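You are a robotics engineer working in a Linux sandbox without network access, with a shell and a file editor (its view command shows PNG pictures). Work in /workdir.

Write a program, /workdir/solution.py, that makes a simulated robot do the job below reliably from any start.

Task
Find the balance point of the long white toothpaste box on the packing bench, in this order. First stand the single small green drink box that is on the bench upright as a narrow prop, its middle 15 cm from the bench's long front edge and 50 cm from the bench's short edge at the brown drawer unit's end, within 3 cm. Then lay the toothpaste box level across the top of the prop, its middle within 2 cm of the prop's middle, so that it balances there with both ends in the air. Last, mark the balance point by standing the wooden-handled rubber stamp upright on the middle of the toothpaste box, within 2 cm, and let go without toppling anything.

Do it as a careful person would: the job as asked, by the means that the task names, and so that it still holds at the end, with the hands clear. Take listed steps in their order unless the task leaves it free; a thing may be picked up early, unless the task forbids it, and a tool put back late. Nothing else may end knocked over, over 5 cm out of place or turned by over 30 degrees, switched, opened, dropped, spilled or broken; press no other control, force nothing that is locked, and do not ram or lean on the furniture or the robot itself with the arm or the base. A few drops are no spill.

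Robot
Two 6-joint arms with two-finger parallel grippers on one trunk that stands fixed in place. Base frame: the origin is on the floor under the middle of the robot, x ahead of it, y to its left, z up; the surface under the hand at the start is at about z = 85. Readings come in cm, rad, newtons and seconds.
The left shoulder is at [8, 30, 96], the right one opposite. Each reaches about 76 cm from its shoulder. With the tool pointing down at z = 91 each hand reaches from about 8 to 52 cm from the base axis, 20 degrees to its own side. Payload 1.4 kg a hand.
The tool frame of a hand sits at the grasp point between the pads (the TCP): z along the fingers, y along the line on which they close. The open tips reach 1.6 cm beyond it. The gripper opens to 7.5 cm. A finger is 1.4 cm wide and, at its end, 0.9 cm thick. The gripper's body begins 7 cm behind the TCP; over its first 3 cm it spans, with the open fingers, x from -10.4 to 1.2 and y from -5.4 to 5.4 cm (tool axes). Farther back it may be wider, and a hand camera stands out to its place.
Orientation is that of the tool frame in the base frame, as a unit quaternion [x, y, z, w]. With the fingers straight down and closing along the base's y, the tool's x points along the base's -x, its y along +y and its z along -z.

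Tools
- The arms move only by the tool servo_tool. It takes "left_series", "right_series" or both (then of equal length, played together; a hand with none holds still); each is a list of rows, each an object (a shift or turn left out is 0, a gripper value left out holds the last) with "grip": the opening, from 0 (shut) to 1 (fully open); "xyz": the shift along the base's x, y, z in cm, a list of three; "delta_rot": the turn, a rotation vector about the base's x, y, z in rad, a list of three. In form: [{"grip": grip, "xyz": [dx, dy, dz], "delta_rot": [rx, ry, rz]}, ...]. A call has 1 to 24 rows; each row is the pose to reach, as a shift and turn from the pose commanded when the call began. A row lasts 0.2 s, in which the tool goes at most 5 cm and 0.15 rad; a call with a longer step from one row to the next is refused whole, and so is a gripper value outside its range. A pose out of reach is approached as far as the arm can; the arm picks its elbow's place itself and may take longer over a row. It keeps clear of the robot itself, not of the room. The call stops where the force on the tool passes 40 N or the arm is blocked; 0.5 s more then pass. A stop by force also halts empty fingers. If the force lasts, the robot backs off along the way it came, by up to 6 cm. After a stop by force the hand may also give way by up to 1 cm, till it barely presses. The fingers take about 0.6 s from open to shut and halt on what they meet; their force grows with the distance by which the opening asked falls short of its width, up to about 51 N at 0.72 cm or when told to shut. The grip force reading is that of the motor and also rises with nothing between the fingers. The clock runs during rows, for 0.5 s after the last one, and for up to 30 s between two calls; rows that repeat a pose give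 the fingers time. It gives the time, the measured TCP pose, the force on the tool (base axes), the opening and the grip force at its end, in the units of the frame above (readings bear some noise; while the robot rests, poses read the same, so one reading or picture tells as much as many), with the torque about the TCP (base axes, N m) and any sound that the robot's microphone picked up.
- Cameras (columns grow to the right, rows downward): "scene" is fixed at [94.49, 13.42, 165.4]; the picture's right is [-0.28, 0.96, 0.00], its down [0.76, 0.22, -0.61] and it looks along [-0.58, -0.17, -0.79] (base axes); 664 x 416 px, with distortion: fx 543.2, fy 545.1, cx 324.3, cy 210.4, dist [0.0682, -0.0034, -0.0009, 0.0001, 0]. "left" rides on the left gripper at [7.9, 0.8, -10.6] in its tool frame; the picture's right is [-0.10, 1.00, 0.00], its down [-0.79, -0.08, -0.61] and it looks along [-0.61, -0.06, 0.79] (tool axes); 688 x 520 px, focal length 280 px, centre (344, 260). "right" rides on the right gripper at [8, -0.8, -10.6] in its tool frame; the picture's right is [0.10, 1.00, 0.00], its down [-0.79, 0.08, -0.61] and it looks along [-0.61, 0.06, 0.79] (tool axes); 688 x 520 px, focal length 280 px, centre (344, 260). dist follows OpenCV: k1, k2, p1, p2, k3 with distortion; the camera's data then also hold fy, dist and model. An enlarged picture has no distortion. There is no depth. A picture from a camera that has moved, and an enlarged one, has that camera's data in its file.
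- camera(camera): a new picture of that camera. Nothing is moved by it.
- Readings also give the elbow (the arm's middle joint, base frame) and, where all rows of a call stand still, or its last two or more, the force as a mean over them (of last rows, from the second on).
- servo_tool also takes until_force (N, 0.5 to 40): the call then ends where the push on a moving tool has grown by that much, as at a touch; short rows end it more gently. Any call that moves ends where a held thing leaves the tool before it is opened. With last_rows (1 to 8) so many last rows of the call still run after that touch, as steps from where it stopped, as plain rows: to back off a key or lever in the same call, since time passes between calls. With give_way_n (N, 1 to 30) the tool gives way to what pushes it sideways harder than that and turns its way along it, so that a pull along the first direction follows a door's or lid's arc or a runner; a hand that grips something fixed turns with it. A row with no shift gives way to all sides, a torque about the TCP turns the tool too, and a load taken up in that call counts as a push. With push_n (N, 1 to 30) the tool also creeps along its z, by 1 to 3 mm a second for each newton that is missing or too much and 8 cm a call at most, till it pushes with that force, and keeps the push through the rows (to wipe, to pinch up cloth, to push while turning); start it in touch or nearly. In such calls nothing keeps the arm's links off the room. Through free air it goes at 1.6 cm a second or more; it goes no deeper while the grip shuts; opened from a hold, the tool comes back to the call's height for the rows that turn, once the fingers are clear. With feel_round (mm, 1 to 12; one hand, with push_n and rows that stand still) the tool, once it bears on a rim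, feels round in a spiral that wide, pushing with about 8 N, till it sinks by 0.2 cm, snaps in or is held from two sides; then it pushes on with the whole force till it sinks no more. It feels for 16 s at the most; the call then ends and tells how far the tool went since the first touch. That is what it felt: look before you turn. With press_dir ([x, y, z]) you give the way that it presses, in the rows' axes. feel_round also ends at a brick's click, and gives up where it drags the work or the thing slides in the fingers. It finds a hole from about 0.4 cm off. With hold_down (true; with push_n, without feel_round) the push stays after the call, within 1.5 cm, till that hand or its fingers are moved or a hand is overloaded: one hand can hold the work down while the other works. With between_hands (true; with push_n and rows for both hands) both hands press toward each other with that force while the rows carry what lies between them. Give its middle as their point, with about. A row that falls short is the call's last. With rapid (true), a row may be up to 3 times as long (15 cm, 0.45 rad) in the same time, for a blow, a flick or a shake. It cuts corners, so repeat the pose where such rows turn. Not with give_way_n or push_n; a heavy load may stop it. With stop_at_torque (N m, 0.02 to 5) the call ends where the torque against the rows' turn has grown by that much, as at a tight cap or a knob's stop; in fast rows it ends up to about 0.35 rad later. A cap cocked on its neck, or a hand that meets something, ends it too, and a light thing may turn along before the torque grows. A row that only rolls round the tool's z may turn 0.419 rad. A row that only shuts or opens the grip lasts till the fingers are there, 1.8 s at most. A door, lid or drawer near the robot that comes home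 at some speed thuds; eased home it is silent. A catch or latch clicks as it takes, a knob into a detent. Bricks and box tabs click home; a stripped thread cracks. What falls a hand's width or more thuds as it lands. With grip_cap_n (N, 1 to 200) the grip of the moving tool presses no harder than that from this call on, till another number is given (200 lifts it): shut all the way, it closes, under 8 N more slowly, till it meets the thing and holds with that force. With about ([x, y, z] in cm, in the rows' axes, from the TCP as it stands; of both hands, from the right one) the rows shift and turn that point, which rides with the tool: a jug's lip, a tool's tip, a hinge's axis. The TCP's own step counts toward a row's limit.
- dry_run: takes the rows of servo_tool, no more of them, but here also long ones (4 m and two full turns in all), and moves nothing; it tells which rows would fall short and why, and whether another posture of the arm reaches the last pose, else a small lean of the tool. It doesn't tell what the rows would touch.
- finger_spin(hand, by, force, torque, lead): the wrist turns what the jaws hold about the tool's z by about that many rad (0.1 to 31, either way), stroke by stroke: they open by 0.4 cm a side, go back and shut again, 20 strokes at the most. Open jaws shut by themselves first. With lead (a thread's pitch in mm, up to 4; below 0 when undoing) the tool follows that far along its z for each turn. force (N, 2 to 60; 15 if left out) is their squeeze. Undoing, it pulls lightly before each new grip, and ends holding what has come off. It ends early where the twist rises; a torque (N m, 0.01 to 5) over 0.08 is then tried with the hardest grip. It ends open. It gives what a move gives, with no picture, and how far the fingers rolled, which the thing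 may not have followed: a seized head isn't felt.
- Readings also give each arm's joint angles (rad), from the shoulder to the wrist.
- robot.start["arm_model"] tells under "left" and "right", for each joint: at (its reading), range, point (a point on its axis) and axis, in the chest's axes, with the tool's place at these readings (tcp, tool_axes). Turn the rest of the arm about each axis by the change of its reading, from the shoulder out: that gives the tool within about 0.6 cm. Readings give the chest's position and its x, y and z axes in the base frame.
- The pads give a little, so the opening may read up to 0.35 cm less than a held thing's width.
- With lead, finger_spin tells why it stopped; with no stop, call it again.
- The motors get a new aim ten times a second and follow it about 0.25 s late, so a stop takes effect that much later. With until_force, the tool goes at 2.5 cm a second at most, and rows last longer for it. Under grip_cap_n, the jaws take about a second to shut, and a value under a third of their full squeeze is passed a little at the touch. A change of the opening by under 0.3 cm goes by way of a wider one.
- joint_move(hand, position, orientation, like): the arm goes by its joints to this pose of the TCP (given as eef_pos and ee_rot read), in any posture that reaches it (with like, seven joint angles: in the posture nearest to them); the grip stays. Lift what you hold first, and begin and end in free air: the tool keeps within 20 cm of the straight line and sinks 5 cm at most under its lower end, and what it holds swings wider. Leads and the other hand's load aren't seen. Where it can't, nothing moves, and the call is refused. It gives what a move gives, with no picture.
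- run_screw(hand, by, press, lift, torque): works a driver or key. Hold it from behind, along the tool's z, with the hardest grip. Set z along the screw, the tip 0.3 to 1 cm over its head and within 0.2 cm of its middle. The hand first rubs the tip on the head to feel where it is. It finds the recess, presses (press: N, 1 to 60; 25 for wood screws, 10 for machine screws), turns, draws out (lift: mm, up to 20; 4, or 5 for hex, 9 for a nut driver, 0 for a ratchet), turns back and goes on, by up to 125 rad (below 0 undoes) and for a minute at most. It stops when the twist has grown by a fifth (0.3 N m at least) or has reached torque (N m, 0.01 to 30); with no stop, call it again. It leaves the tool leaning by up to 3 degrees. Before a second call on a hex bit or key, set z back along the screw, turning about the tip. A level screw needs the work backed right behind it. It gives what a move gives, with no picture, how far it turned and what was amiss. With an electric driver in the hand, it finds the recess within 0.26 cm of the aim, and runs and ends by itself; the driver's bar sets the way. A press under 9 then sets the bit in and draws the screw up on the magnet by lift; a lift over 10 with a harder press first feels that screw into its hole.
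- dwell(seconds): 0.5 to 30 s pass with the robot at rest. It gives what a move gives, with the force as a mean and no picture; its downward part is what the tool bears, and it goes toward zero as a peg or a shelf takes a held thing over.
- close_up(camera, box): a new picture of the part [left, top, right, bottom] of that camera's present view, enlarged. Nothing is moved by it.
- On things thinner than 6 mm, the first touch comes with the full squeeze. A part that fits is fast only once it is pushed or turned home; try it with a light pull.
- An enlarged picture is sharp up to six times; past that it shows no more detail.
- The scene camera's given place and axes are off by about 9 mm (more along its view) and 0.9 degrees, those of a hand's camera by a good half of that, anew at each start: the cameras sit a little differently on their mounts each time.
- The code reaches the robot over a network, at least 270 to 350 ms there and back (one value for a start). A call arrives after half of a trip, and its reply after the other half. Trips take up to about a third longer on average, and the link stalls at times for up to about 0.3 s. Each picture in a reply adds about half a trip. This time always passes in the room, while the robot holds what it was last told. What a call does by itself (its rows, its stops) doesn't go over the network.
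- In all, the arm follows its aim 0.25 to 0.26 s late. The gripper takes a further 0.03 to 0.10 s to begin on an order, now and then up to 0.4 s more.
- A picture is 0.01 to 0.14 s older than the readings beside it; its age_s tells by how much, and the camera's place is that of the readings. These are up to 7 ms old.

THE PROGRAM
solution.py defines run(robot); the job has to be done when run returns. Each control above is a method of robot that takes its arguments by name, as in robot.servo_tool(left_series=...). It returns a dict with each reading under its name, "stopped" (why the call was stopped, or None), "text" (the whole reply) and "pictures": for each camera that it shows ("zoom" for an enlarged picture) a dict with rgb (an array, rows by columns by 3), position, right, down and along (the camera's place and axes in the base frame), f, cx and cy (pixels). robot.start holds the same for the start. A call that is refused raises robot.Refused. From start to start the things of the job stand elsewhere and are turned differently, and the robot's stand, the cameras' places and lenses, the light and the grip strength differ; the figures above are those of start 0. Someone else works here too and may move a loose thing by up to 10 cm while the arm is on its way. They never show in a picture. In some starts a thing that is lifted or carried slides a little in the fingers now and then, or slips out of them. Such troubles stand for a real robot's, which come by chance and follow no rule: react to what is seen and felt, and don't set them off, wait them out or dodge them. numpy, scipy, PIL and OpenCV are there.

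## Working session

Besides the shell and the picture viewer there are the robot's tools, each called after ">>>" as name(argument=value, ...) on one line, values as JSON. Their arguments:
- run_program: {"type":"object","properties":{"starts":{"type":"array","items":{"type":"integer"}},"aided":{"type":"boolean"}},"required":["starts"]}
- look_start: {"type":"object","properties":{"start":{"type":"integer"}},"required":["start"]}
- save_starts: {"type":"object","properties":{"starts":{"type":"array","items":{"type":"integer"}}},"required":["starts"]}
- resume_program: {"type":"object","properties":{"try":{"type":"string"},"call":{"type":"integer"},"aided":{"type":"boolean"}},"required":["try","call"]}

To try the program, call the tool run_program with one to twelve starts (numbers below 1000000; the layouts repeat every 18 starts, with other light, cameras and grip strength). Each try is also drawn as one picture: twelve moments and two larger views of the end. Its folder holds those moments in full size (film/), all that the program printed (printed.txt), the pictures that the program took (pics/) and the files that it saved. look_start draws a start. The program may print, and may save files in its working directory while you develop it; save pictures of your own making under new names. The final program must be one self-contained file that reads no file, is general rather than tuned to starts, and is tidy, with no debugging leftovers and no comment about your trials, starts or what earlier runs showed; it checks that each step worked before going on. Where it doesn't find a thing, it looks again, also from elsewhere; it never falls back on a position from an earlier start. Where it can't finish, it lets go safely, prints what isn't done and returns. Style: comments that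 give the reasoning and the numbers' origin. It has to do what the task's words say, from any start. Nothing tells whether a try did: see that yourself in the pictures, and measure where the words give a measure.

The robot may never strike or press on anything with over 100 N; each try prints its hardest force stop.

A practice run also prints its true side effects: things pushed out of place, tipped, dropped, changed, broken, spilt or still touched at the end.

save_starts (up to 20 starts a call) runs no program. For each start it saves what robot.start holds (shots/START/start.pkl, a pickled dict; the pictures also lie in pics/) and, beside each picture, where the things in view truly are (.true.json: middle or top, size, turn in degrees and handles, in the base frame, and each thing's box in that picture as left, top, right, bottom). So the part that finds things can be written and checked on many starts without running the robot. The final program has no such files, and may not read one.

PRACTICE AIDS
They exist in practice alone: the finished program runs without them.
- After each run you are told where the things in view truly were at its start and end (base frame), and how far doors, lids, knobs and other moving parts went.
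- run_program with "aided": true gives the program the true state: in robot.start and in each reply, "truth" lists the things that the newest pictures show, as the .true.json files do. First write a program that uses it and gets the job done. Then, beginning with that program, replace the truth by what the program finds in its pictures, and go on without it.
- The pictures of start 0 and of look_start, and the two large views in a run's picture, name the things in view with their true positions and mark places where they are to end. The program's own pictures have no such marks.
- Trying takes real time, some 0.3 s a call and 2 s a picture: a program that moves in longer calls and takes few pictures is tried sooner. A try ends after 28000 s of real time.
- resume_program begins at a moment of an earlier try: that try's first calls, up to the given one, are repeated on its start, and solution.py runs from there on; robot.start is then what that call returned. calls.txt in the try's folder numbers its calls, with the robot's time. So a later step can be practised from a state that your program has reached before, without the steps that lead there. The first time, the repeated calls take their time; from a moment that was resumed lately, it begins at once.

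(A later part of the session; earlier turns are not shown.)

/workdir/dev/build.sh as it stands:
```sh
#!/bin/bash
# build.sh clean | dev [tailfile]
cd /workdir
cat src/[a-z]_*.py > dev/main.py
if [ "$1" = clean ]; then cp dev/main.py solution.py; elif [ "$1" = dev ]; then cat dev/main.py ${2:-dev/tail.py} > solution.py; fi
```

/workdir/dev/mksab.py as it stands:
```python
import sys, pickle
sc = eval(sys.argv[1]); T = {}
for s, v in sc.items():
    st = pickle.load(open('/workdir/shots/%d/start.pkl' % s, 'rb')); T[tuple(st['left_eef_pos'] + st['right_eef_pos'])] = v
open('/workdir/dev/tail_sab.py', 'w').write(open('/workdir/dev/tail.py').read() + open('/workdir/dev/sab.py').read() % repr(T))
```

```bash
cd /workdir; grep -vE "reach|emblem|lined|slid" runs/022_start112/trace.txt | cut -c1-170 | head -110
```

```text
[  6  15s]   relocate drink box (61.9 -9.8 91.3 y56 l0.1) s0.83 true [62.2, -8.1, 91.2] y56.0 t0 err [-0.28 -1.65  0.05]
[  7  15s]   relocate toothpaste box (54.9 11.2 86.9 y-162 l0.0) s0.87 true [55.1, 11.9, 86.9] y-162.0 t0 err [-0.22 -0.7  -0.  ]
[  8  15s]   relocate stamp (41.9 -13.6 88.9 y-22 l0.1) s0.80 true [42.6, -12.9, 88.9] y-22.0 t0 err [-0.71 -0.69 -0.  ]
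[  8  15s] review 
        drink box (61.8 -9.2 91.3 y55 l0.1) n1 true [62.2, -8.1, 91.2] y56.0 t0 err [-0.39 -1.11  0.05] 
        toothpaste box (54.6 11.1 86.9 y-162 l0.0) n1 true [55.1, 11.9, 86.9] y-162.0 t0 err [-0.53 -0.76 -0.  ] 
        stamp (41.9 -13.6 88.9 y-22 l0.1) n1 true [42.6, -12.9, 88.9] y-22.0 t0 err [-0.71 -0.69 -0.  ] None
[  9  15s]   front (34.1 -0.0 85.0 y-0 l0.0)
[ 10  15s]   relocate pink box (70.3 14.7 90.0 y94 l0.1) s0.80
[ 10  15s]   relocate pink box (71.6 -1.7 90.0 y82 l0.0) s0.82
[ 12  15s]   calibrate left True [ 0.4   0.37  0.38  1.73 -0.87  2.22] [-0.2   0.78 -0.26] [0.09 0.31 0.08]
[ 13  15s]   relocate pink box FAILED
[ 15  15s]   calibrate right True [-0.77 -1.96 -0.9  -0.29 -0.2   0.61] [ 0.18  1.12 -0.55] [ 0.27 -0.22  0.48]
[ 18  51s]   end [48.4] None
[ 20  55s]   end [48.4, 48.4] [49.55 -1.6  85.  ]
[ 21  62s] PLAN drink box right cost 1.7 tilt 55 to [49.55 -1.6  85.  ]
[ 25  69s]   relocate drink box (63.1 -8.2 91.3 y56 l0.0) r0.90 l0.83 true [62.2, -8.1, 91.2] y56.0 t0 err [ 0.9  -0.08  0.06]
[ 29  74s]   relocate drink box (63.3 -8.1 91.3 y57 l0.0) r0.91 l0.84 true [62.2, -8.1, 91.2] y56.0 t0 err [1.14 0.03 0.05]
[ 34  79s]   relocate drink box (63.4 -8.0 91.3 y57 l0.0) r0.93 l0.84 true [62.2, -8.1, 91.2] y56.0 t0 err [1.23 0.13 0.05]
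[ 39  86s]   relocate drink box (63.5 -7.8 91.3 y56 l0.1) r0.88 l0.80 true [62.2, -8.1, 91.2] y56.0 t0 err [1.26 0.27 0.05]
[ 46  94s]   relocate drink box (63.5 -7.8 91.3 y56 l0.0) r0.92 l0.79 true [62.2, -8.1, 91.2] y56.0 t0 err [1.34 0.33 0.05]
[ 52 104s]   held (63.6 -7.7 94.6 y56 l0.2) r0.90 l0.81 grasp [2.28 0.   1.4 ] true [62.3, -8.1, 94.6] yNone tNone err [ 1.31  0.43 -0.02]
[ 52 104s] picked width 3.62
[ 57 114s]   held (50.0 -1.4 94.9 y25 l0.1) r0.92 l0.88 s0.87 grasp [ 2.32 -0.02  1.37] true [49.0, -1.7, 94.9] yNone tNone err [1.01 0.33 0.04]
[ 62 120s]   held (50.7 -1.2 93.7 y27 l0.3) r0.92 l0.85 s0.88 grasp [ 2.31 -0.01  1.35] true [49.7, -1.6, 93.7] yNone tNone err [1.   0.36 0.01]
[ 66 125s]   held (50.9 -1.4 92.2 y27 l0.2) r0.93 l0.90 s0.88 grasp [ 2.3  -0.02  1.35] true [49.9, -1.8, 92.2] yNone tNone err [0.95 0.42 0.04]
[ 69 132s]   lowered gap -0.12
[ 73 133s]   held (51.2 -1.4 91.2 y26 l0.4) r0.92 l0.87 s0.86 grasp [ 2.29 -0.02  1.32] true [50.2, -1.8, 91.2] yNone tNone err [0.99 0.44 0.03]
[ 79 142s] review 
        drink box (51.2 -1.3 91.3 y26 l0.1) n3 true [50.2, -1.8, 91.2] yNone tNone err [1.03 0.47 0.05] 
        toothpaste box (55.9 12.5 86.9 y-161 l0.3) n14 true [55.1, 11.9, 86.9] y-162.0 t0 err [0.81 0.55 0.03] 
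        stamp (43.8 -12.4 88.9 y-23 l0.1) n11 true [42.6, -12.9, 88.9] y-22.0 t0 err [ 1.17  0.53 -0.04] [50.88 -1.23 85.  ]
[ 80 151s] PLAN toothpaste box left cost 3.6 tilt 45 to [51.23 -1.33 97.5 ]
[ 84 162s]   relocate toothpaste box (55.2 10.8 86.9 y-161 l0.1) l0.94 true [55.1, 11.9, 86.9] y-162.0 t0 err [ 0.07 -1.11 -0.01]
[ 88 169s]   relocate toothpaste box (55.2 12.8 86.9 y-160 l0.0) l0.60 r0.81 s0.79 true [55.1, 11.9, 86.9] y-162.0 t0 err [ 0.09  0.95 -0.  ]
[ 93 175s]   relocate toothpaste box (55.4 13.0 86.9 y-160 l0.1) r0.86 s0.83 true [55.1, 11.9, 86.9] y-162.0 t0 err [ 0.25  1.13 -0.01]
[101 186s]   relocate toothpaste box (55.3 13.1 86.9 y-160 l0.1) l0.77 r0.84 s0.68 true [55.1, 11.9, 86.9] y-162.0 t0 err [0.16 1.23 0.  ]
[105 192s]   relocate toothpaste box (55.2 13.2 86.9 y-160 l0.1) l0.74 r0.85 s0.75 true [55.1, 11.9, 86.9] y-162.0 t0 err [0.14 1.31 0.  ]
[110 198s]   relocate toothpaste box (55.2 13.3 86.9 y-159 l0.1) l0.72 r0.85 s0.79 true [55.1, 11.9, 86.9] y-162.0 t0 err [0.1  1.36 0.  ]
[116 208s]   held (55.2 13.4 90.1 y-159 l0.7) l0.65 r0.84 s0.83 grasp [0.18 0.   0.51] true [55.0, 11.8, 90.3] y-161.0 t1 err [ 0.19  1.63 -0.17]
[116 208s] picked width 4.12
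[118 222s] SABOTAGE tooth (51.7 2.4 104.5 y176 l10.7)
[120 226s] SETBACK the toothpaste box slipped out of the fingers
[125 230s]     DROPPED right stamp 0.83/0.86
[134 230s]   relocate toothpaste box (52.7 12.4 86.9 y158 l0.1) r0.86 s0.87 true [52.5, 10.9, 86.9] y157.0 t0 err [ 0.23  1.45 -0.02]
[134 230s] review 
        drink box (50.7 -0.5 91.2 y28 l0.1) n5 true [49.9, -1.8, 91.2] yNone tNone err [0.82 1.34 0.03] 
        toothpaste box (52.7 12.4 86.9 y158 l0.1) n2 true [52.5, 10.9, 86.9] y157.0 t0 err [ 0.23  1.45 -0.02] 
        stamp (43.6 -11.7 88.9 y-21 l0.2) n12 true [42.6, -12.9, 88.9] y-22.0 t0 err [ 0.96  1.24 -0.04] [50.45 -0.05 85.  ]
[135 276s] PLAN toothpaste box left cost 3.4 tilt 45 to [50.72 -0.46 97.49]
[139 285s]   relocate toothpaste box (52.7 12.4 86.9 y159 l0.0) l0.93 r0.88 s0.87 true [52.5, 10.9, 86.9] y157.0 t0 err [ 0.22  1.5  -0.  ]
[143 291s]   relocate toothpaste box (52.7 12.4 86.9 y159 l0.1) l0.90 r0.88 s0.86 true [52.5, 10.9, 86.9] y157.0 t0 err [0.21 1.55 0.  ]
[148 297s]   relocate toothpaste box (52.7 12.5 86.9 y159 l0.0) l0.73 r0.87 s0.82 true [52.5, 10.9, 86.9] y157.0 t0 err [0.22 1.62 0.  ]
[153 303s]   relocate toothpaste box (52.7 12.5 86.9 y159 l0.2) l0.75 r0.86 s0.81 true [52.5, 10.9, 86.9] y157.0 t0 err [ 0.22  1.63 -0.01]
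[159 313s]   held (52.8 12.6 90.1 y159 l0.9) l0.78 r0.86 s0.83 grasp [ 0.34 -0.02  0.39] true [52.5, 10.8, 90.1] y157.0 t0 err [ 0.26  1.79 -0.05]
[159 313s] picked width 4.13
[165 327s]   held (50.5 -0.5 103.0 y174 l0.8) l0.73 r0.88 s0.86 grasp [ 0.43 -0.01  0.13] true [49.8, -2.0, 103.0] y172.0 t1 err [0.69 1.55 0.04]
[169 336s]   held (50.7 -0.6 101.9 y174 l0.6) l0.73 r0.86 s0.85 grasp [0.46 0.01 0.14] true [50.0, -2.2, 101.9] y172.0 t1 err [ 0.69  1.62 -0.03]
[175 349s]   held (50.8 -0.4 100.3 y174 l0.6) l0.73 r0.76 s0.85 grasp [0.44 0.   0.13] true [50.1, -2.0, 100.3] y172.0 t2 err [ 0.72  1.61 -0.02]
[179 361s]   lowered gap -0.02
[183 362s]   held (50.7 -0.4 99.2 y174 l0.6) l0.73 r0.76 s0.86 grasp [0.41 0.03 0.09] true [50.0, -2.0, 99.3] y172.0 t1 err [ 0.71  1.6  -0.05]
[188 374s]     DROPPED right stamp 0.83/0.84
[188 374s] review 
        drink box (50.5 -0.3 91.2 y29 l0.4) n15 true [49.9, -1.8, 91.2] yNone tNone err [ 0.64  1.46 -0.  ] 
        toothpaste box (50.5 -0.4 99.4 y174 l0.5) n3 true [49.9, -1.8, 99.3] y172.0 t0 err [0.63 1.39 0.07] 
        stamp (43.6 -11.5 88.9 y-21 l0.3) n13 true [42.6, -12.9, 88.9] y-22.0 t0 err [ 0.96  1.39 -0.04] [50.38  0.11 85.  ]
[189 384s] PLAN stamp right cost 0.6 tilt 55 to [ 50.53  -0.41 101.29]
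[193 398s]   relocate stamp (43.6 -11.5 88.9 y-20 l0.0) r0.90 l0.76 s0.79 true [42.6, -12.9, 88.9] y-22.0 t0 err [1.02 1.43 0.  ]
[197 403s]   relocate stamp (43.7 -11.5 88.9 y-19 l0.1) r0.79 l0.77 s0.80 true [42.6, -12.9, 88.9] y-22.0 t0 err [1.08 1.42 0.  ]
[202 408s]   relocate stamp (43.6 -11.9 88.8 y-22 l0.2) r0.79 l0.68 s0.66 true [42.6, -12.9, 88.9] y-22.0 t0 err [ 1.04  1.01 -0.08]
[207 415s]   relocate stamp (43.6 -11.9 88.8 y-21 l0.2) r0.79 l0.67 s0.66 true [42.6, -12.9, 88.9] y-22.0 t0 err [ 0.99  0.95 -0.06]
[213 425s]   held (43.6 -11.5 92.4 y-21 l1.3) r0.81 l0.68 s0.73 grasp [1.92 0.06 1.87] true [42.6, -12.9, 92.3] y-22.0 t0 err [1.02 1.41 0.14]
[213 425s] picked width 3.00
[218 442s]   held (50.6 -0.6 109.6 y11 l1.0) r0.78 l0.88 s0.84 grasp [1.92 0.04 1.47] true [50.0, -2.7, 109.4] y8.0 t1 err [0.56 2.14 0.2 ]
[225 459s]   held (50.6 -0.3 107.8 y10 l1.6) r0.78 l0.88 s0.84 grasp [1.9  0.05 1.7 ] true [50.0, -2.3, 107.6] y7.0 t2 err [0.61 2.02 0.2 ]
[232 476s]   held (50.8 -0.7 106.1 y9 l0.4) r0.79 l0.88 s0.84 grasp [1.92 0.03 1.56] true [50.2, -2.7, 106.0] y6.0 t3 err [0.63 1.98 0.14]
[235 492s]   lowered gap 0.14
[239 493s]   held (50.9 -0.3 105.4 y10 l4.1) r0.82 l0.77 s0.84 grasp [ 2.19 -0.03  1.08] true [50.3, -2.4, 105.1] y6.0 t3 err [0.6  2.11 0.27]
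[244 510s] review 
        drink box (50.7 -0.4 91.2 y29 l0.5) n21 true [50.0, -1.9, 91.2] yNone tNone err [ 0.69  1.48 -0.01] 
        toothpaste box (50.8 -0.5 99.4 y174 l0.2) n13 true [50.0, -2.0, 99.3] y172.0 t1 err [0.76 1.51 0.06] 
        stamp (51.1 -0.9 105.3 y9 l0.7) n2 true [50.4, -2.9, 105.1] y6.0 t1 err [0.65 2.05 0.2 ] [50.58  0.12 85.  ]
[248 520s]     DROPPED right stamp 0.83/0.96
[248 520s] review 
        drink box (50.7 -0.4 91.2 y29 l0.5) n24 true [50.0, -1.9, 91.2] yNone tNone err [ 0.7   1.5  -0.01] 
        toothpaste box (50.8 -0.5 99.3 y174 l0.4) n16 true [50.0, -2.0, 99.3] y172.0 t1 err [0.78 1.51 0.05] 
        stamp (51.1 -0.8 105.3 y9 l1.0) n4 true [50.4, -2.9, 105.1] y6.0 t1 err [0.67 2.06 0.18] [50.59  0.14 85.  ]
```

```bash
cd /workdir; ls runs/022_start112/ov | tr '\n' ' ' | cut -c1-600; echo; python dev/ov.py 022_start112 3 0.8 82 86 87 88 114 115 2>&1 | tail -3; cat dev/ov.py
```

```text
005.jpg 006.jpg 007.jpg 008.jpg 009.jpg 010.jpg 011.jpg 012.jpg 013.jpg 014.jpg 015.jpg 016.jpg 018.jpg 020.jpg 023.jpg 024.jpg 025.jpg 027.jpg 028.jpg 029.jpg 032.jpg 033.jpg 034.jpg 037.jpg 038.jpg 039.jpg 044.jpg 045.jpg 046.jpg 050.jpg 051.jpg 052.jpg 055.jpg 056.jpg 057.jpg 060.jpg 061.jpg 062.jpg 064.jpg 065.jpg 066.jpg 071.jpg 072.jpg 073.jpg 077.jpg 078.jpg 079.jpg 082.jpg 083.jpg 084.jpg 086.jpg 087.jpg 088.jpg 091.jpg 092.jpg 093.jpg 099.jpg 100.jpg 101.jpg 103.jpg 104.jpg 105.jpg 108.jpg 109.jpg 110.jpg 114.jpg 115.jpg 116.jpg 123.jpg 124.jpg 125.jpg 126.jpg 127.jpg 128.jpg 129.jpg 

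import sys,glob,cv2,numpy as np
# ov.py RUN cols scale n...
d=glob.glob('/workdir/runs/%s*'%sys.argv[1])[0]; cols=int(sys.argv[2]); sc=float(sys.argv[3])
ims=[cv2.imread('%s/ov/%03d.jpg'%(d,int(n))) for n in sys.argv[4:]]; ims=[i for i in ims if i is not None]
h,w=520,688; S=np.zeros((h*((len(ims)+cols-1)//cols),w*cols,3),np.uint8)
for k,i in enumerate(ims): S[k//cols*h:k//cols*h+i.shape[0],k%cols*w:k%cols*w+i.shape[1]]=i
cv2.imwrite('/workdir/view/ov.png',cv2.resize(S,None,fx=sc,fy=sc,interpolation=cv2.INTER_AREA))
```

```bash
cd /workdir; python dev/ov.py 022_start112 3 0.8 82 83 84 86 87 88
```

```text
(no output)
```

View /workdir/view/ov.png

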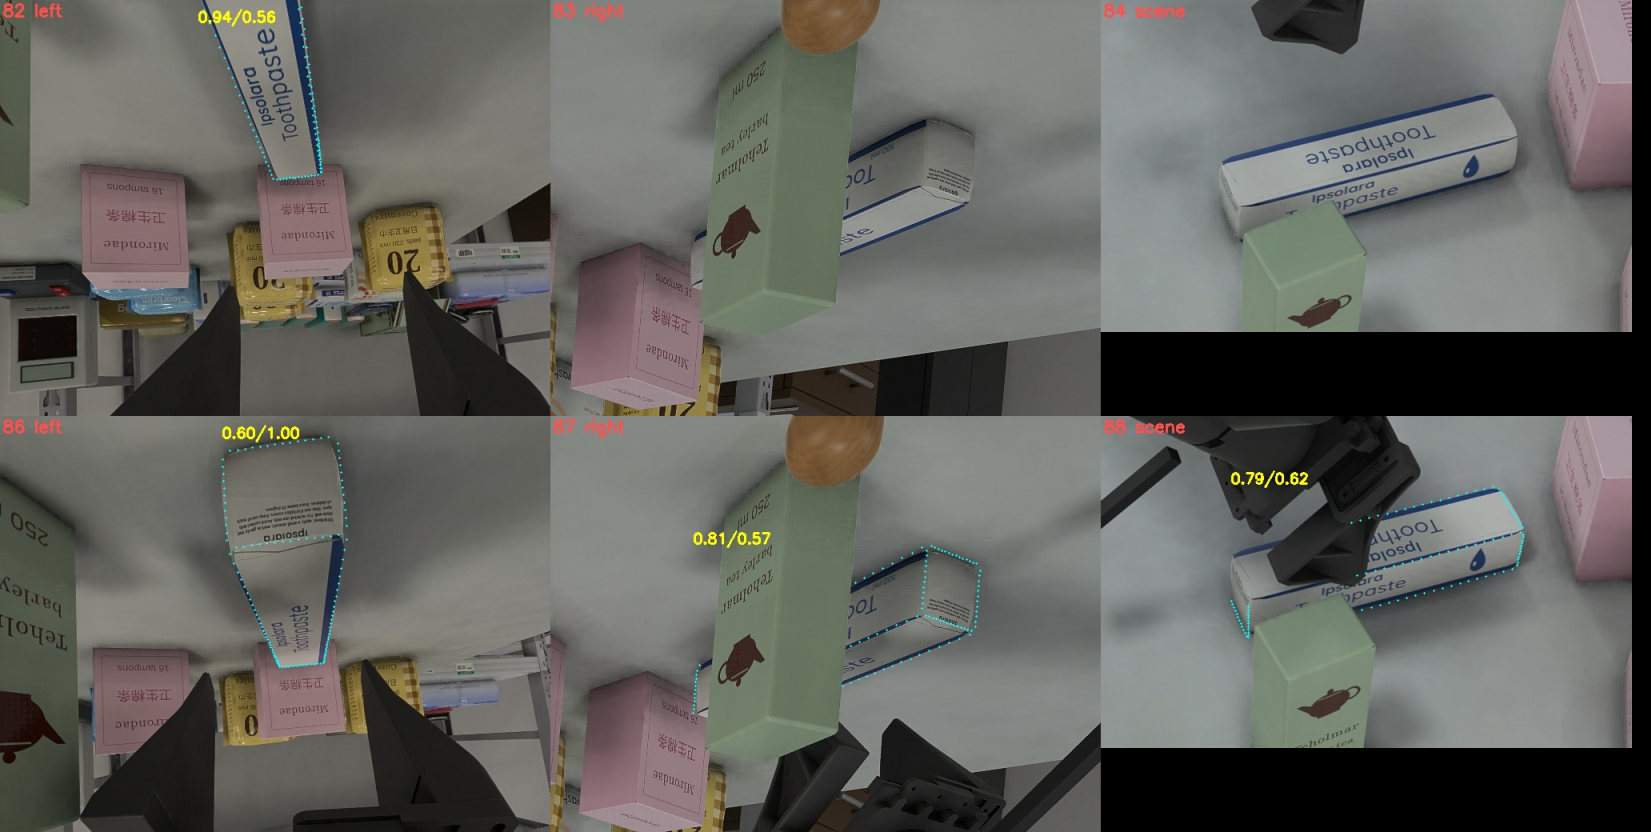

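```bash
cd /workdir; grep -A1 "^_SAB" dev/tail_sab.py | head -2 | cut -c1-900; rm -rf dev/src_v8; cp -r src dev/src_v8; python dev/mksab.py "{111:[('drink',0.4,3,35)],110:[('stamp',1,1,25)],115:[('drink',0.7,2,25)],116:[('stamp',0.5,2,40)],117:[('tooth',1,0,15)],103:[('drink',1,1,30),('stamp',0.3,1,45)]}" && dev/build.sh dev dev/tail_sab.py && OMP_NUM_THREADS=1 OPENBLAS_NUM_THREADS=1 timeout 500 python dev/t_plan.py 0 3 7 11 2>&1 | tail -20 | cut -c1-200
```

```text
_SAB = {(39.79, 29.76, 88.49, 39.42, -29.8, 88.44): [('stamp', 0.3, 6, 70)], (39.68, 29.96, 88.52, 30.8, -29.99, 88.41): [('stamp', 0.5, 12, 50)], (39.85, 29.77, 88.71, 39.45, -30.05, 88.55): [('drink', 0.4, 3, 35)], (39.88, 30.06, 88.6, 39.4, -30.1, 88.46): [('tooth', 0.8, 14, 10)], (39.85, 29.75, 88.55, 39.61, -30.22, 88.46): [('stamp', 1, 3, 35)], (39.7, 29.8, 88.53, 39.78, -30.32, 88.46): [('drink', 0.5, 6, 20)]}
_done = []
 0 drink  right  c1.6 w4.0 (61 -2) h   4 t 55 -> (50 -1) h  34 t 55 [2, 1, 1] 1.4s 2.2s
 0 toothp left   c3.3 w4.2 (55 14) h   4 t 45 -> (50 -1) h -11 t 45 [1, 2, 1] 2.8s 2.1s
 0 stamp  right  c0.5 w3.0 (50 -17) h  60 t 55 -> (50 -1) h  15 t 55 [1, 2, 1] 6.6s 1.8s
 3 drink  right  c1.8 w4.0 (64 -9) h  52 t 55 -> (50 4) h  37 t 55 [1, 1, 1] 2.1s 1.7s
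 3 toothp left   c3.3 w4.2 (57 20) h -69 t 45 -> (50 4) h   6 t 45 [1, 3, 1] 3.3s 1.6s
 3 stamp  right  c0.6 w3.0 (46 -22) h -29 t 55 -> (50 4) h  31 t 55 [1, 2, 1] 4.9s 1.8s
 7 drink  right  c2.9 w5.3 (59 -22) h  33 t 55 -> (50 -1) h  33 t 55 [1, 1, 1] 2.9s 1.8s
 7 toothp left   c2.0 w4.2 (52 17) h  -8 t 45 -> (50 -1) h -53 t 45 [1, 2, 1] 4.6s 2.8s
 7 stamp  right  c0.5 w3.0 (43 -25) h -41 t 55 -> (50 -1) h  19 t 55 [1, 2, 1] 8.3s 2.2s
11 drink  right  c1.6 w4.0 (54 -12) h  62 t 45 -> (45 4) h  47 t 45 [1, 1, 1] 1.3s 1.7s
11 toothp left   c3.5 w4.2 (50 17) h  -4 t 45 -> (45 4) h  -4 t 45 [1, 2, 1] 3.2s 2.5s
11 stamp  right  c1.0 w3.0 (33 -15) h -25 t 50 -> (45 4) h  35 t 50 [1, 2, 1] 5.5s 1.7s
```

>>> run_program(starts=[111,110,115,116,117,103], aided=true)

```text
start 111: the program ran to its end; ended at 598 s after 298 calls; force stops 0; side effects: none; picture: runs/023_start111/film.png
truly, at the start (base frame, cm): barley tea drink box middle [63.9, -9.3, 91.2], turned 52.0 degrees; packing bench top [72.5, -21.0, 85.0], turned -90.0 degrees; toothpaste box middle [56.9, 19.5, 86.9], turned -69.0 degrees; rubber stamp middle [45.5, -21.6, 88.9], turned 136.0 degrees; pink tampon box middle [70.5, 21.0, 90.0], turned -87.0 degrees; bench scale middle [72.5, -37.0, 85.9], turned -90.0 degrees; yellow pad pack middle [79.0, 37.0, 90.4], turned -76.0 degrees; goods-in card middle [70.5, -55.5, 85.0], turned -87.0 degrees; pink tampon box middle [72.0, 5.0, 90.0], turned -99.0 degrees
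truly, at the end (base frame, cm): barley tea drink box middle [50.1, 3.6, 91.2]; packing bench top [72.5, -21.0, 85.0], turned -90.0 degrees; toothpaste box middle [49.9, 3.3, 99.3], turned -55.0 degrees; rubber stamp middle [50.3, 3.6, 105.1], turned 123.0 degrees; scale power switch middle [63.9, -31.2, 87.2], turned to -9.0 degrees (shut -9.0, open 9.0); bench scale tare button middle [63.9, -42.5, 86.9], slid to -0.0 (shut 0.0, open 0.2); pink tampon box middle [70.5, 21.0, 90.0], turned -87.0 degrees; bench scale middle [72.5, -37.0, 85.9], turned -90.0 degrees
truly, parts that move: scale power switch turns from -9 (shut) to 9 (open) degrees: -9 at the start, -9 to -9 on the way, -9 at the end; bench scale tare button slides from 0 (shut) to 2 (open) mm: -0 at the start, -0 to -0 on the way, -0 at the end; reader power switch turns from -9 (shut) to 9 (open) degrees: -9 at the start, -9 to -9 on the way, -9 at the end; printer power switch turns from -9 (shut) to 9 (open) degrees: -9 at the start, -9 to -9 on the way, -9 at the end; reader clear key slides from 0 (shut) to 3 (open) mm: -0 at the start, -0 to -0 on the way, -0 at the end; printer lid latch slides from 0 (shut) to 7 (open) mm: -0 at the start, -0 to -0 on the way, -0 at the end; print key slides from 0 (shut) to 3 (open) mm: -0 at the start, -0 to -0 on the way, -0 at the end
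Setback: the drink box slipped out of the fingers
Setback: the toothpaste box slipped out of the fingers
Done: the toothpaste box balances on the prop, and the stamp stands on its middle.
calls 298 cpu 336

start 110: the program ran to its end; ended at 402 s after 208 calls; force stops 0; side effects: stamp tipped; stamp was dropped, not set down; picture: runs/023_start110/film.png
truly, at the start (base frame, cm): barley tea drink box middle [62.5, -17.2, 91.2], turned -13.0 degrees; packing bench top [72.5, -26.0, 85.0], turned -90.0 degrees; toothpaste box middle [55.2, 13.7, 86.9], turned 162.0 degrees; rubber stamp middle [43.1, -25.1, 88.9], turned 39.0 degrees; scale power switch middle [63.9, -36.2, 87.2], turned to -9.0 degrees (shut -9.0, open 9.0); pink tampon box middle [70.5, 16.0, 90.0], turned -87.0 degrees; bench scale tare button middle [63.9, -47.5, 86.9], slid to -0.0 (shut 0.0, open 0.2); bench scale middle [72.5, -42.0, 85.9], turned -90.0 degrees; pink tampon box middle [72.0, 0.0, 90.0], turned -99.0 degrees
truly, at the end (base frame, cm): barley tea drink box middle [50.2, -0.5, 91.2]; packing bench top [72.5, -26.0, 85.0], turned -90.0 degrees; toothpaste box middle [50.4, -0.3, 99.3], turned 176.0 degrees; rubber stamp middle [52.7, 6.9, 86.6], turned 17.0 degrees; scale power switch middle [63.9, -36.2, 87.2], turned to -9.0 degrees (shut -9.0, open 9.0); bench scale tare button middle [63.9, -47.5, 86.9], slid to -0.0 (shut 0.0, open 0.2); bench scale middle [72.5, -42.0, 85.9], turned -90.0 degrees
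truly, parts that move: scale power switch turns from -9 (shut) to 9 (open) degrees: -9 at the start, -9 to -9 on the way, -9 at the end; bench scale tare button slides from 0 (shut) to 2 (open) mm: -0 at the start, -0 to -0 on the way, -0 at the end; reader power switch turns from -9 (shut) to 9 (open) degrees: -9 at the start, -9 to -9 on the way, -9 at the end; printer power switch turns from -9 (shut) to 9 (open) degrees: -9 at the start, -9 to -9 on the way, -9 at the end; reader clear key slides from 0 (shut) to 3 (open) mm: -0 at the start, -0 to -0 on the way, -0 at the end; printer lid latch slides from 0 (shut) to 7 (open) mm: -0 at the start, -0 to -0 on the way, -0 at the end; print key slides from 0 (shut) to 3 (open) mm: -0 at the start, -0 to -0 on the way, -0 at the end
Setback: the stamp slipped out of the fingers
Setback: no way found to move the stamp
Setback: no way found to move the stamp
Setback: no way found to move the stamp
Setback: no way found to move the stamp
Setback: no way found to move the stamp
Setback: no way found to move the stamp
Setback: no way found to move the stamp
Setback: no way found to move the stamp
Setback: no way found to move the stamp
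Setback: no way found to move the stamp
Setback: no way found to move the stamp
Not done: the placing of the stamp.
calls 208 cpu 177

start 115: the program ran to its end; ended at 551 s after 96 calls; force stops 0; side effects: tea brick tipped; tea brick was dropped, not set down; picture: runs/023_start115/film.png
truly, at the start (base frame, cm): barley tea drink box middle [58.7, -21.9, 91.2], turned -57.0 degrees; packing bench top [72.5, -26.0, 85.0], turned -90.0 degrees; toothpaste box middle [51.7, 16.9, 86.9], turned 172.0 degrees; rubber stamp middle [42.6, -24.7, 88.9], turned 79.0 degrees; pink tampon box middle [70.5, 16.0, 90.0], turned -87.0 degrees; scale power switch middle [63.9, -36.2, 87.2], turned to -9.0 degrees (shut -9.0, open 9.0); bench scale tare button middle [63.9, -47.5, 86.9], slid to -0.0 (shut 0.0, open 0.2); yellow pad pack middle [79.0, 32.0, 90.4], turned -76.0 degrees; bench scale middle [72.5, -42.0, 85.9], turned -90.0 degrees; pink tampon box middle [72.0, 0.0, 90.0], turned -99.0 degrees
truly, at the end (base frame, cm): barley tea drink box middle [57.2, -4.0, 87.0]; packing bench top [72.5, -26.0, 85.0], turned -90.0 degrees; toothpaste box middle [51.7, 16.9, 86.9], turned 172.0 degrees; rubber stamp middle [42.6, -24.7, 88.9], turned 79.0 degrees; scale power switch middle [63.9, -36.2, 87.2], turned to -9.0 degrees (shut -9.0, open 9.0); bench scale tare button middle [63.9, -47.5, 86.9], slid to -0.0 (shut 0.0, open 0.2); pink tampon box middle [70.5, 16.0, 90.0], turned -87.0 degrees
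truly, parts that move: scale power switch turns from -9 (shut) to 9 (open) degrees: -9 at the start, -9 to -9 on the way, -9 at the end; bench scale tare button slides from 0 (shut) to 2 (open) mm: -0 at the start, -0 to -0 on the way, -0 at the end; printer power switch turns from -9 (shut) to 9 (open) degrees: -9 at the start, -9 to -9 on the way, -9 at the end; reader clear key slides from 0 (shut) to 3 (open) mm: -0 at the start, -0 to -0 on the way, -0 at the end; reader power switch turns from -9 (shut) to 9 (open) degrees: -9 at the start, -9 to -9 on the way, -9 at the end; print key slides from 0 (shut) to 3 (open) mm: -0 at the start, -0 to -0 on the way, -0 at the end; printer lid latch slides from 0 (shut) to 7 (open) mm: -0 at the start, -0 to -0 on the way, -0 at the end
Setback: the drink box slipped out of the fingers
Setback: no way found to move the drink box
Setback: no way found to move the drink box
Setback: no way found to move the drink box
Setback: no way found to move the drink box
Setback: no way found to move the drink box
Setback: no way found to move the drink box
Setback: no way found to move the drink box
Setback: no way found to move the drink box
Setback: no way found to move the drink box
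Setback: no way found to move the drink box
Setback: no way found to move the drink box
Setback: no way found to move the drink box
Setback: no way found to move the drink box
Not done: the placing of the drink box, the toothpaste box, the stamp.
calls 96 cpu 539

start 116: the program crashed; ended at 1636 s after 701 calls; force stops 0; side effects: stamp is still touched; picture: runs/023_start116/film.png
truly, at the start (base frame, cm): barley tea drink box middle [55.5, -6.6, 91.2], turned 22.0 degrees; packing bench top [67.5, -16.0, 85.0], turned -90.0 degrees; toothpaste box middle [53.7, 24.8, 86.9], turned -60.0 degrees; rubber stamp middle [38.0, -2.4, 88.9], turned 1.0 degrees; scale power switch middle [58.9, -26.2, 87.2], turned to -9.0 degrees (shut -9.0, open 9.0); bench scale tare button middle [58.9, -37.5, 86.9], slid to -0.0 (shut 0.0, open 0.2); pink tampon box middle [65.5, 26.0, 90.0], turned -87.0 degrees; bench scale middle [67.5, -32.0, 85.9], turned -90.0 degrees; goods-in card middle [65.5, -50.5, 85.0], turned -87.0 degrees; pink tampon box middle [67.0, 10.0, 90.0], turned -99.0 degrees; yellow pad pack middle [74.0, 42.0, 90.4], turned -76.0 degrees; yellow pad pack middle [79.0, 24.0, 90.4], turned -95.0 degrees
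truly, at the end (base frame, cm): barley tea drink box middle [44.7, 8.8, 91.2]; packing bench top [67.5, -16.0, 85.0], turned -90.0 degrees; toothpaste box middle [44.6, 8.8, 99.3], turned -61.0 degrees; rubber stamp middle [44.6, 9.0, 106.5], turned -69.0 degrees; pink tampon box middle [67.0, 10.0, 90.0], turned -99.0 degrees; pink tampon box middle [65.5, 26.0, 90.0], turned -87.0 degrees; blue liner pack middle [81.0, 6.0, 89.1], turned -86.0 degrees; yellow pad pack middle [79.0, 24.0, 90.4], turned -95.0 degrees; scale power switch middle [61.1, -24.6, 87.2], turned to -9.0 degrees (shut -9.0, open 9.0)
truly, parts that move: scale power switch turns from -9 (shut) to 9 (open) degrees: -9 at the start, -9 to -9 on the way, -9 at the end; bench scale tare button slides from 0 (shut) to 2 (open) mm: -0 at the start, -0 to -0 on the way, -0 at the end; printer power switch turns from -9 (shut) to 9 (open) degrees: -9 at the start, -9 to -9 on the way, -9 at the end; reader power switch turns from -9 (shut) to 9 (open) degrees: -9 at the start, -9 to -9 on the way, -9 at the end; reader clear key slides from 0 (shut) to 3 (open) mm: -0 at the start, -0 to -0 on the way, -0 at the end; printer lid latch slides from 0 (shut) to 7 (open) mm: -0 at the start, -0 to -0 on the way, -0 at the end; ink pad lid turns from 0 (shut) to 175 (open) degrees: -0 at the start, -0 to -0 on the way, -0 at the end; print key slides from 0 (shut) to 3 (open) mm: -0 at the start, -0 to -0 on the way, -0 at the end
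Setback: the stamp slipped out of the fingers
Setback: the right hand met something
calls 701 cpu 926
Traceback (most recent call last):
  File "solution.py", line 1913, in run
    try: _run(_L)
         ~~~~^^^^
  File "solution.py", line 1822, in run
    job.do()
    ~~~~~~^^
  File "solution.py", line 1809, in do
    if self.attempt(self.round):
       ~~~~~~~~~~~~^^^^^^^^^^^^
  File "solution.py", line 1793, in attempt
    return step(*arguments)
  File "solution.py", line 1788, in round
    self.carry_out(plan)
    ~~~~~~~~~~~~~~^^^^^^
  File "solution.py", line 1728, in carry_out
    self.place(arm, plan.goal, plan.turn)
    ~~~~~~~~~~^^^^^^^^^^^^^^^^^^^^^^^^^^^
  File "solution.py", line 1703, in place
    self.line_up(arm, goal, turn, 1.0)
    ~~~~~~~~~~~~^^^^^^^^^^^^^^^^^^^^^^
  File "solution.py", line 1867, in new
    r = old(self, *a, **k)
  File "solution.py", line 1674, in line_up
    self.watch(arm, goal)
    ~~~~~~~~~~^^^^^^^^^^^
  File "solution.py", line 1603, in watch
    views = self.views(np.vstack([points, goal.support.corners() if goal.support else goal.point()]), arm)
  File "solution.py", line 1513, in views
    return [self.world.look(name, points) for name in self.cameras(first)]
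            ~~~~~~~~~~~~~~~^^^^^^^^^^^^^^
  File "solution.py", line 923, in look
    return self.view_of(name, self.robot.close_up(camera=name, box=box)["pictures"]["zoom"])
                              ~~~~~~~~~~~~~~~~~~~^^^^^^^^^^^^^^^^^^^^^^
  File "solution.py", line 1849, in call
    if s.n > 700: raise RuntimeError('call cap')
                  ^^^^^^^^^^^^^^^^^^^^^^^^^^^^^^
RuntimeError: call cap

start 117: the program ran to its end; ended at 360 s after 188 calls; force stops 0; side effects: none; picture: runs/023_start117/film.png
truly, at the start (base frame, cm): barley tea drink box middle [59.5, -11.0, 91.2], turned -136.0 degrees; packing bench top [72.5, -16.0, 85.0], turned -90.0 degrees; toothpaste box middle [55.4, 23.6, 86.9], turned -137.0 degrees; rubber stamp middle [51.0, -9.9, 88.9], turned -22.0 degrees; scale power switch middle [63.9, -26.2, 87.2], turned to -9.0 degrees (shut -9.0, open 9.0); bench scale tare button middle [63.9, -37.5, 86.9], slid to -0.0 (shut 0.0, open 0.2); pink tampon box middle [70.5, 26.0, 90.0], turned -87.0 degrees; bench scale middle [72.5, -32.0, 85.9], turned -90.0 degrees; goods-in card middle [70.5, -50.5, 85.0], turned -87.0 degrees; pink tampon box middle [72.0, 10.0, 90.0], turned -99.0 degrees; yellow pad pack middle [79.0, 42.0, 90.4], turned -76.0 degrees
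truly, at the end (base frame, cm): barley tea drink box middle [49.9, 9.0, 91.2]; packing bench top [72.5, -16.0, 85.0], turned -90.0 degrees; toothpaste box middle [50.4, 9.6, 99.3], turned 143.0 degrees; rubber stamp middle [50.6, 9.6, 105.1], turned -37.0 degrees; bench scale tare button middle [63.9, -37.5, 86.9], slid to -0.0 (shut 0.0, open 0.2); scale power switch middle [63.9, -26.2, 87.2], turned to -9.0 degrees (shut -9.0, open 9.0); pink tampon box middle [70.5, 26.0, 90.0], turned -87.0 degrees; bench scale middle [72.5, -32.0, 85.9], turned -90.0 degrees
truly, parts that move: scale power switch turns from -9 (shut) to 9 (open) degrees: -9 at the start, -9 to -9 on the way, -9 at the end; bench scale tare button slides from 0 (shut) to 2 (open) mm: -0 at the start, -0 to -0 on the way, -0 at the end; printer power switch turns from -9 (shut) to 9 (open) degrees: -9 at the start, -9 to -9 on the way, -9 at the end; print key slides from 0 (shut) to 3 (open) mm: -0 at the start, -0 to -0 on the way, -0 at the end; reader clear key slides from 0 (shut) to 3 (open) mm: -0 at the start, -0 to -0 on the way, -0 at the end; printer lid latch slides from 0 (shut) to 7 (open) mm: -0 at the start, -0 to -0 on the way, -0 at the end; reader power switch turns from -9 (shut) to 9 (open) degrees: -9 at the start, -9 to -9 on the way, -9 at the end
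Setback: the toothpaste box slipped out of the fingers
Done: the toothpaste box balances on the prop, and the stamp stands on its middle.
calls 188 cpu 163

start 103: the program ran to its end; ended at 920 s after 446 calls; force stops 0; side effects: none; picture: runs/023_start103/film.png
truly, at the start (base frame, cm): barley tea drink box middle [55.9, 2.1, 91.2], turned -156.0 degrees; packing bench top [67.5, -16.0, 85.0], turned -90.0 degrees; toothpaste box middle [50.7, 26.8, 86.9], turned -154.0 degrees; rubber stamp middle [35.1, -1.5, 88.9], turned -48.0 degrees; scale power switch middle [58.9, -26.2, 87.2], turned to -9.0 degrees (shut -9.0, open 9.0); bench scale tare button middle [58.9, -37.5, 86.9], slid to -0.0 (shut 0.0, open 0.2); bench scale middle [67.5, -32.0, 85.9], turned -90.0 degrees; goods-in card middle [65.5, -50.5, 85.0], turned -87.0 degrees; pink tampon box middle [65.5, 26.0, 90.0], turned -87.0 degrees; pink tampon box middle [67.0, 10.0, 90.0], turned -99.0 degrees
truly, at the end (base frame, cm): barley tea drink box middle [45.1, 9.4, 91.2]; packing bench top [67.5, -16.0, 85.0], turned -90.0 degrees; toothpaste box middle [45.2, 9.6, 99.3], turned 161.0 degrees; rubber stamp middle [45.2, 9.3, 105.1], turned -43.0 degrees; bench scale tare button middle [58.9, -37.5, 86.9], slid to -0.0 (shut 0.0, open 0.2); scale power switch middle [58.9, -26.2, 87.2], turned to -9.0 degrees (shut -9.0, open 9.0); pink tampon box middle [65.5, 26.0, 90.0], turned -87.0 degrees; bench scale middle [67.5, -32.0, 85.9], turned -90.0 degrees; goods-in card middle [65.5, -50.5, 85.0], turned -87.0 degrees; yellow pad pack middle [74.0, 42.0, 90.4], turned -76.0 degrees
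truly, parts that move: scale power switch turns from -9 (shut) to 9 (open) degrees: -9 at the start, -9 to -9 on the way, -9 at the end; bench scale tare button slides from 0 (shut) to 2 (open) mm: -0 at the start, -0 to -0 on the way, -0 at the end; reader power switch turns from -9 (shut) to 9 (open) degrees: -9 at the start, -9 to -9 on the way, -9 at the end; reader clear key slides from 0 (shut) to 3 (open) mm: -0 at the start, -0 to -0 on the way, -0 at the end; printer power switch turns from -9 (shut) to 9 (open) degrees: -9 at the start, -9 to -9 on the way, -9 at the end
Setback: the drink box slid in the fingers
Setback: the drink box slipped out of the fingers
Setback: the drink box slid in the fingers
Setback: the drink box slid in the fingers
Setback: the stamp slipped out of the fingers
Done: the toothpaste box balances on the prop, and the stamp stands on its middle.
calls 446 cpu 424
```

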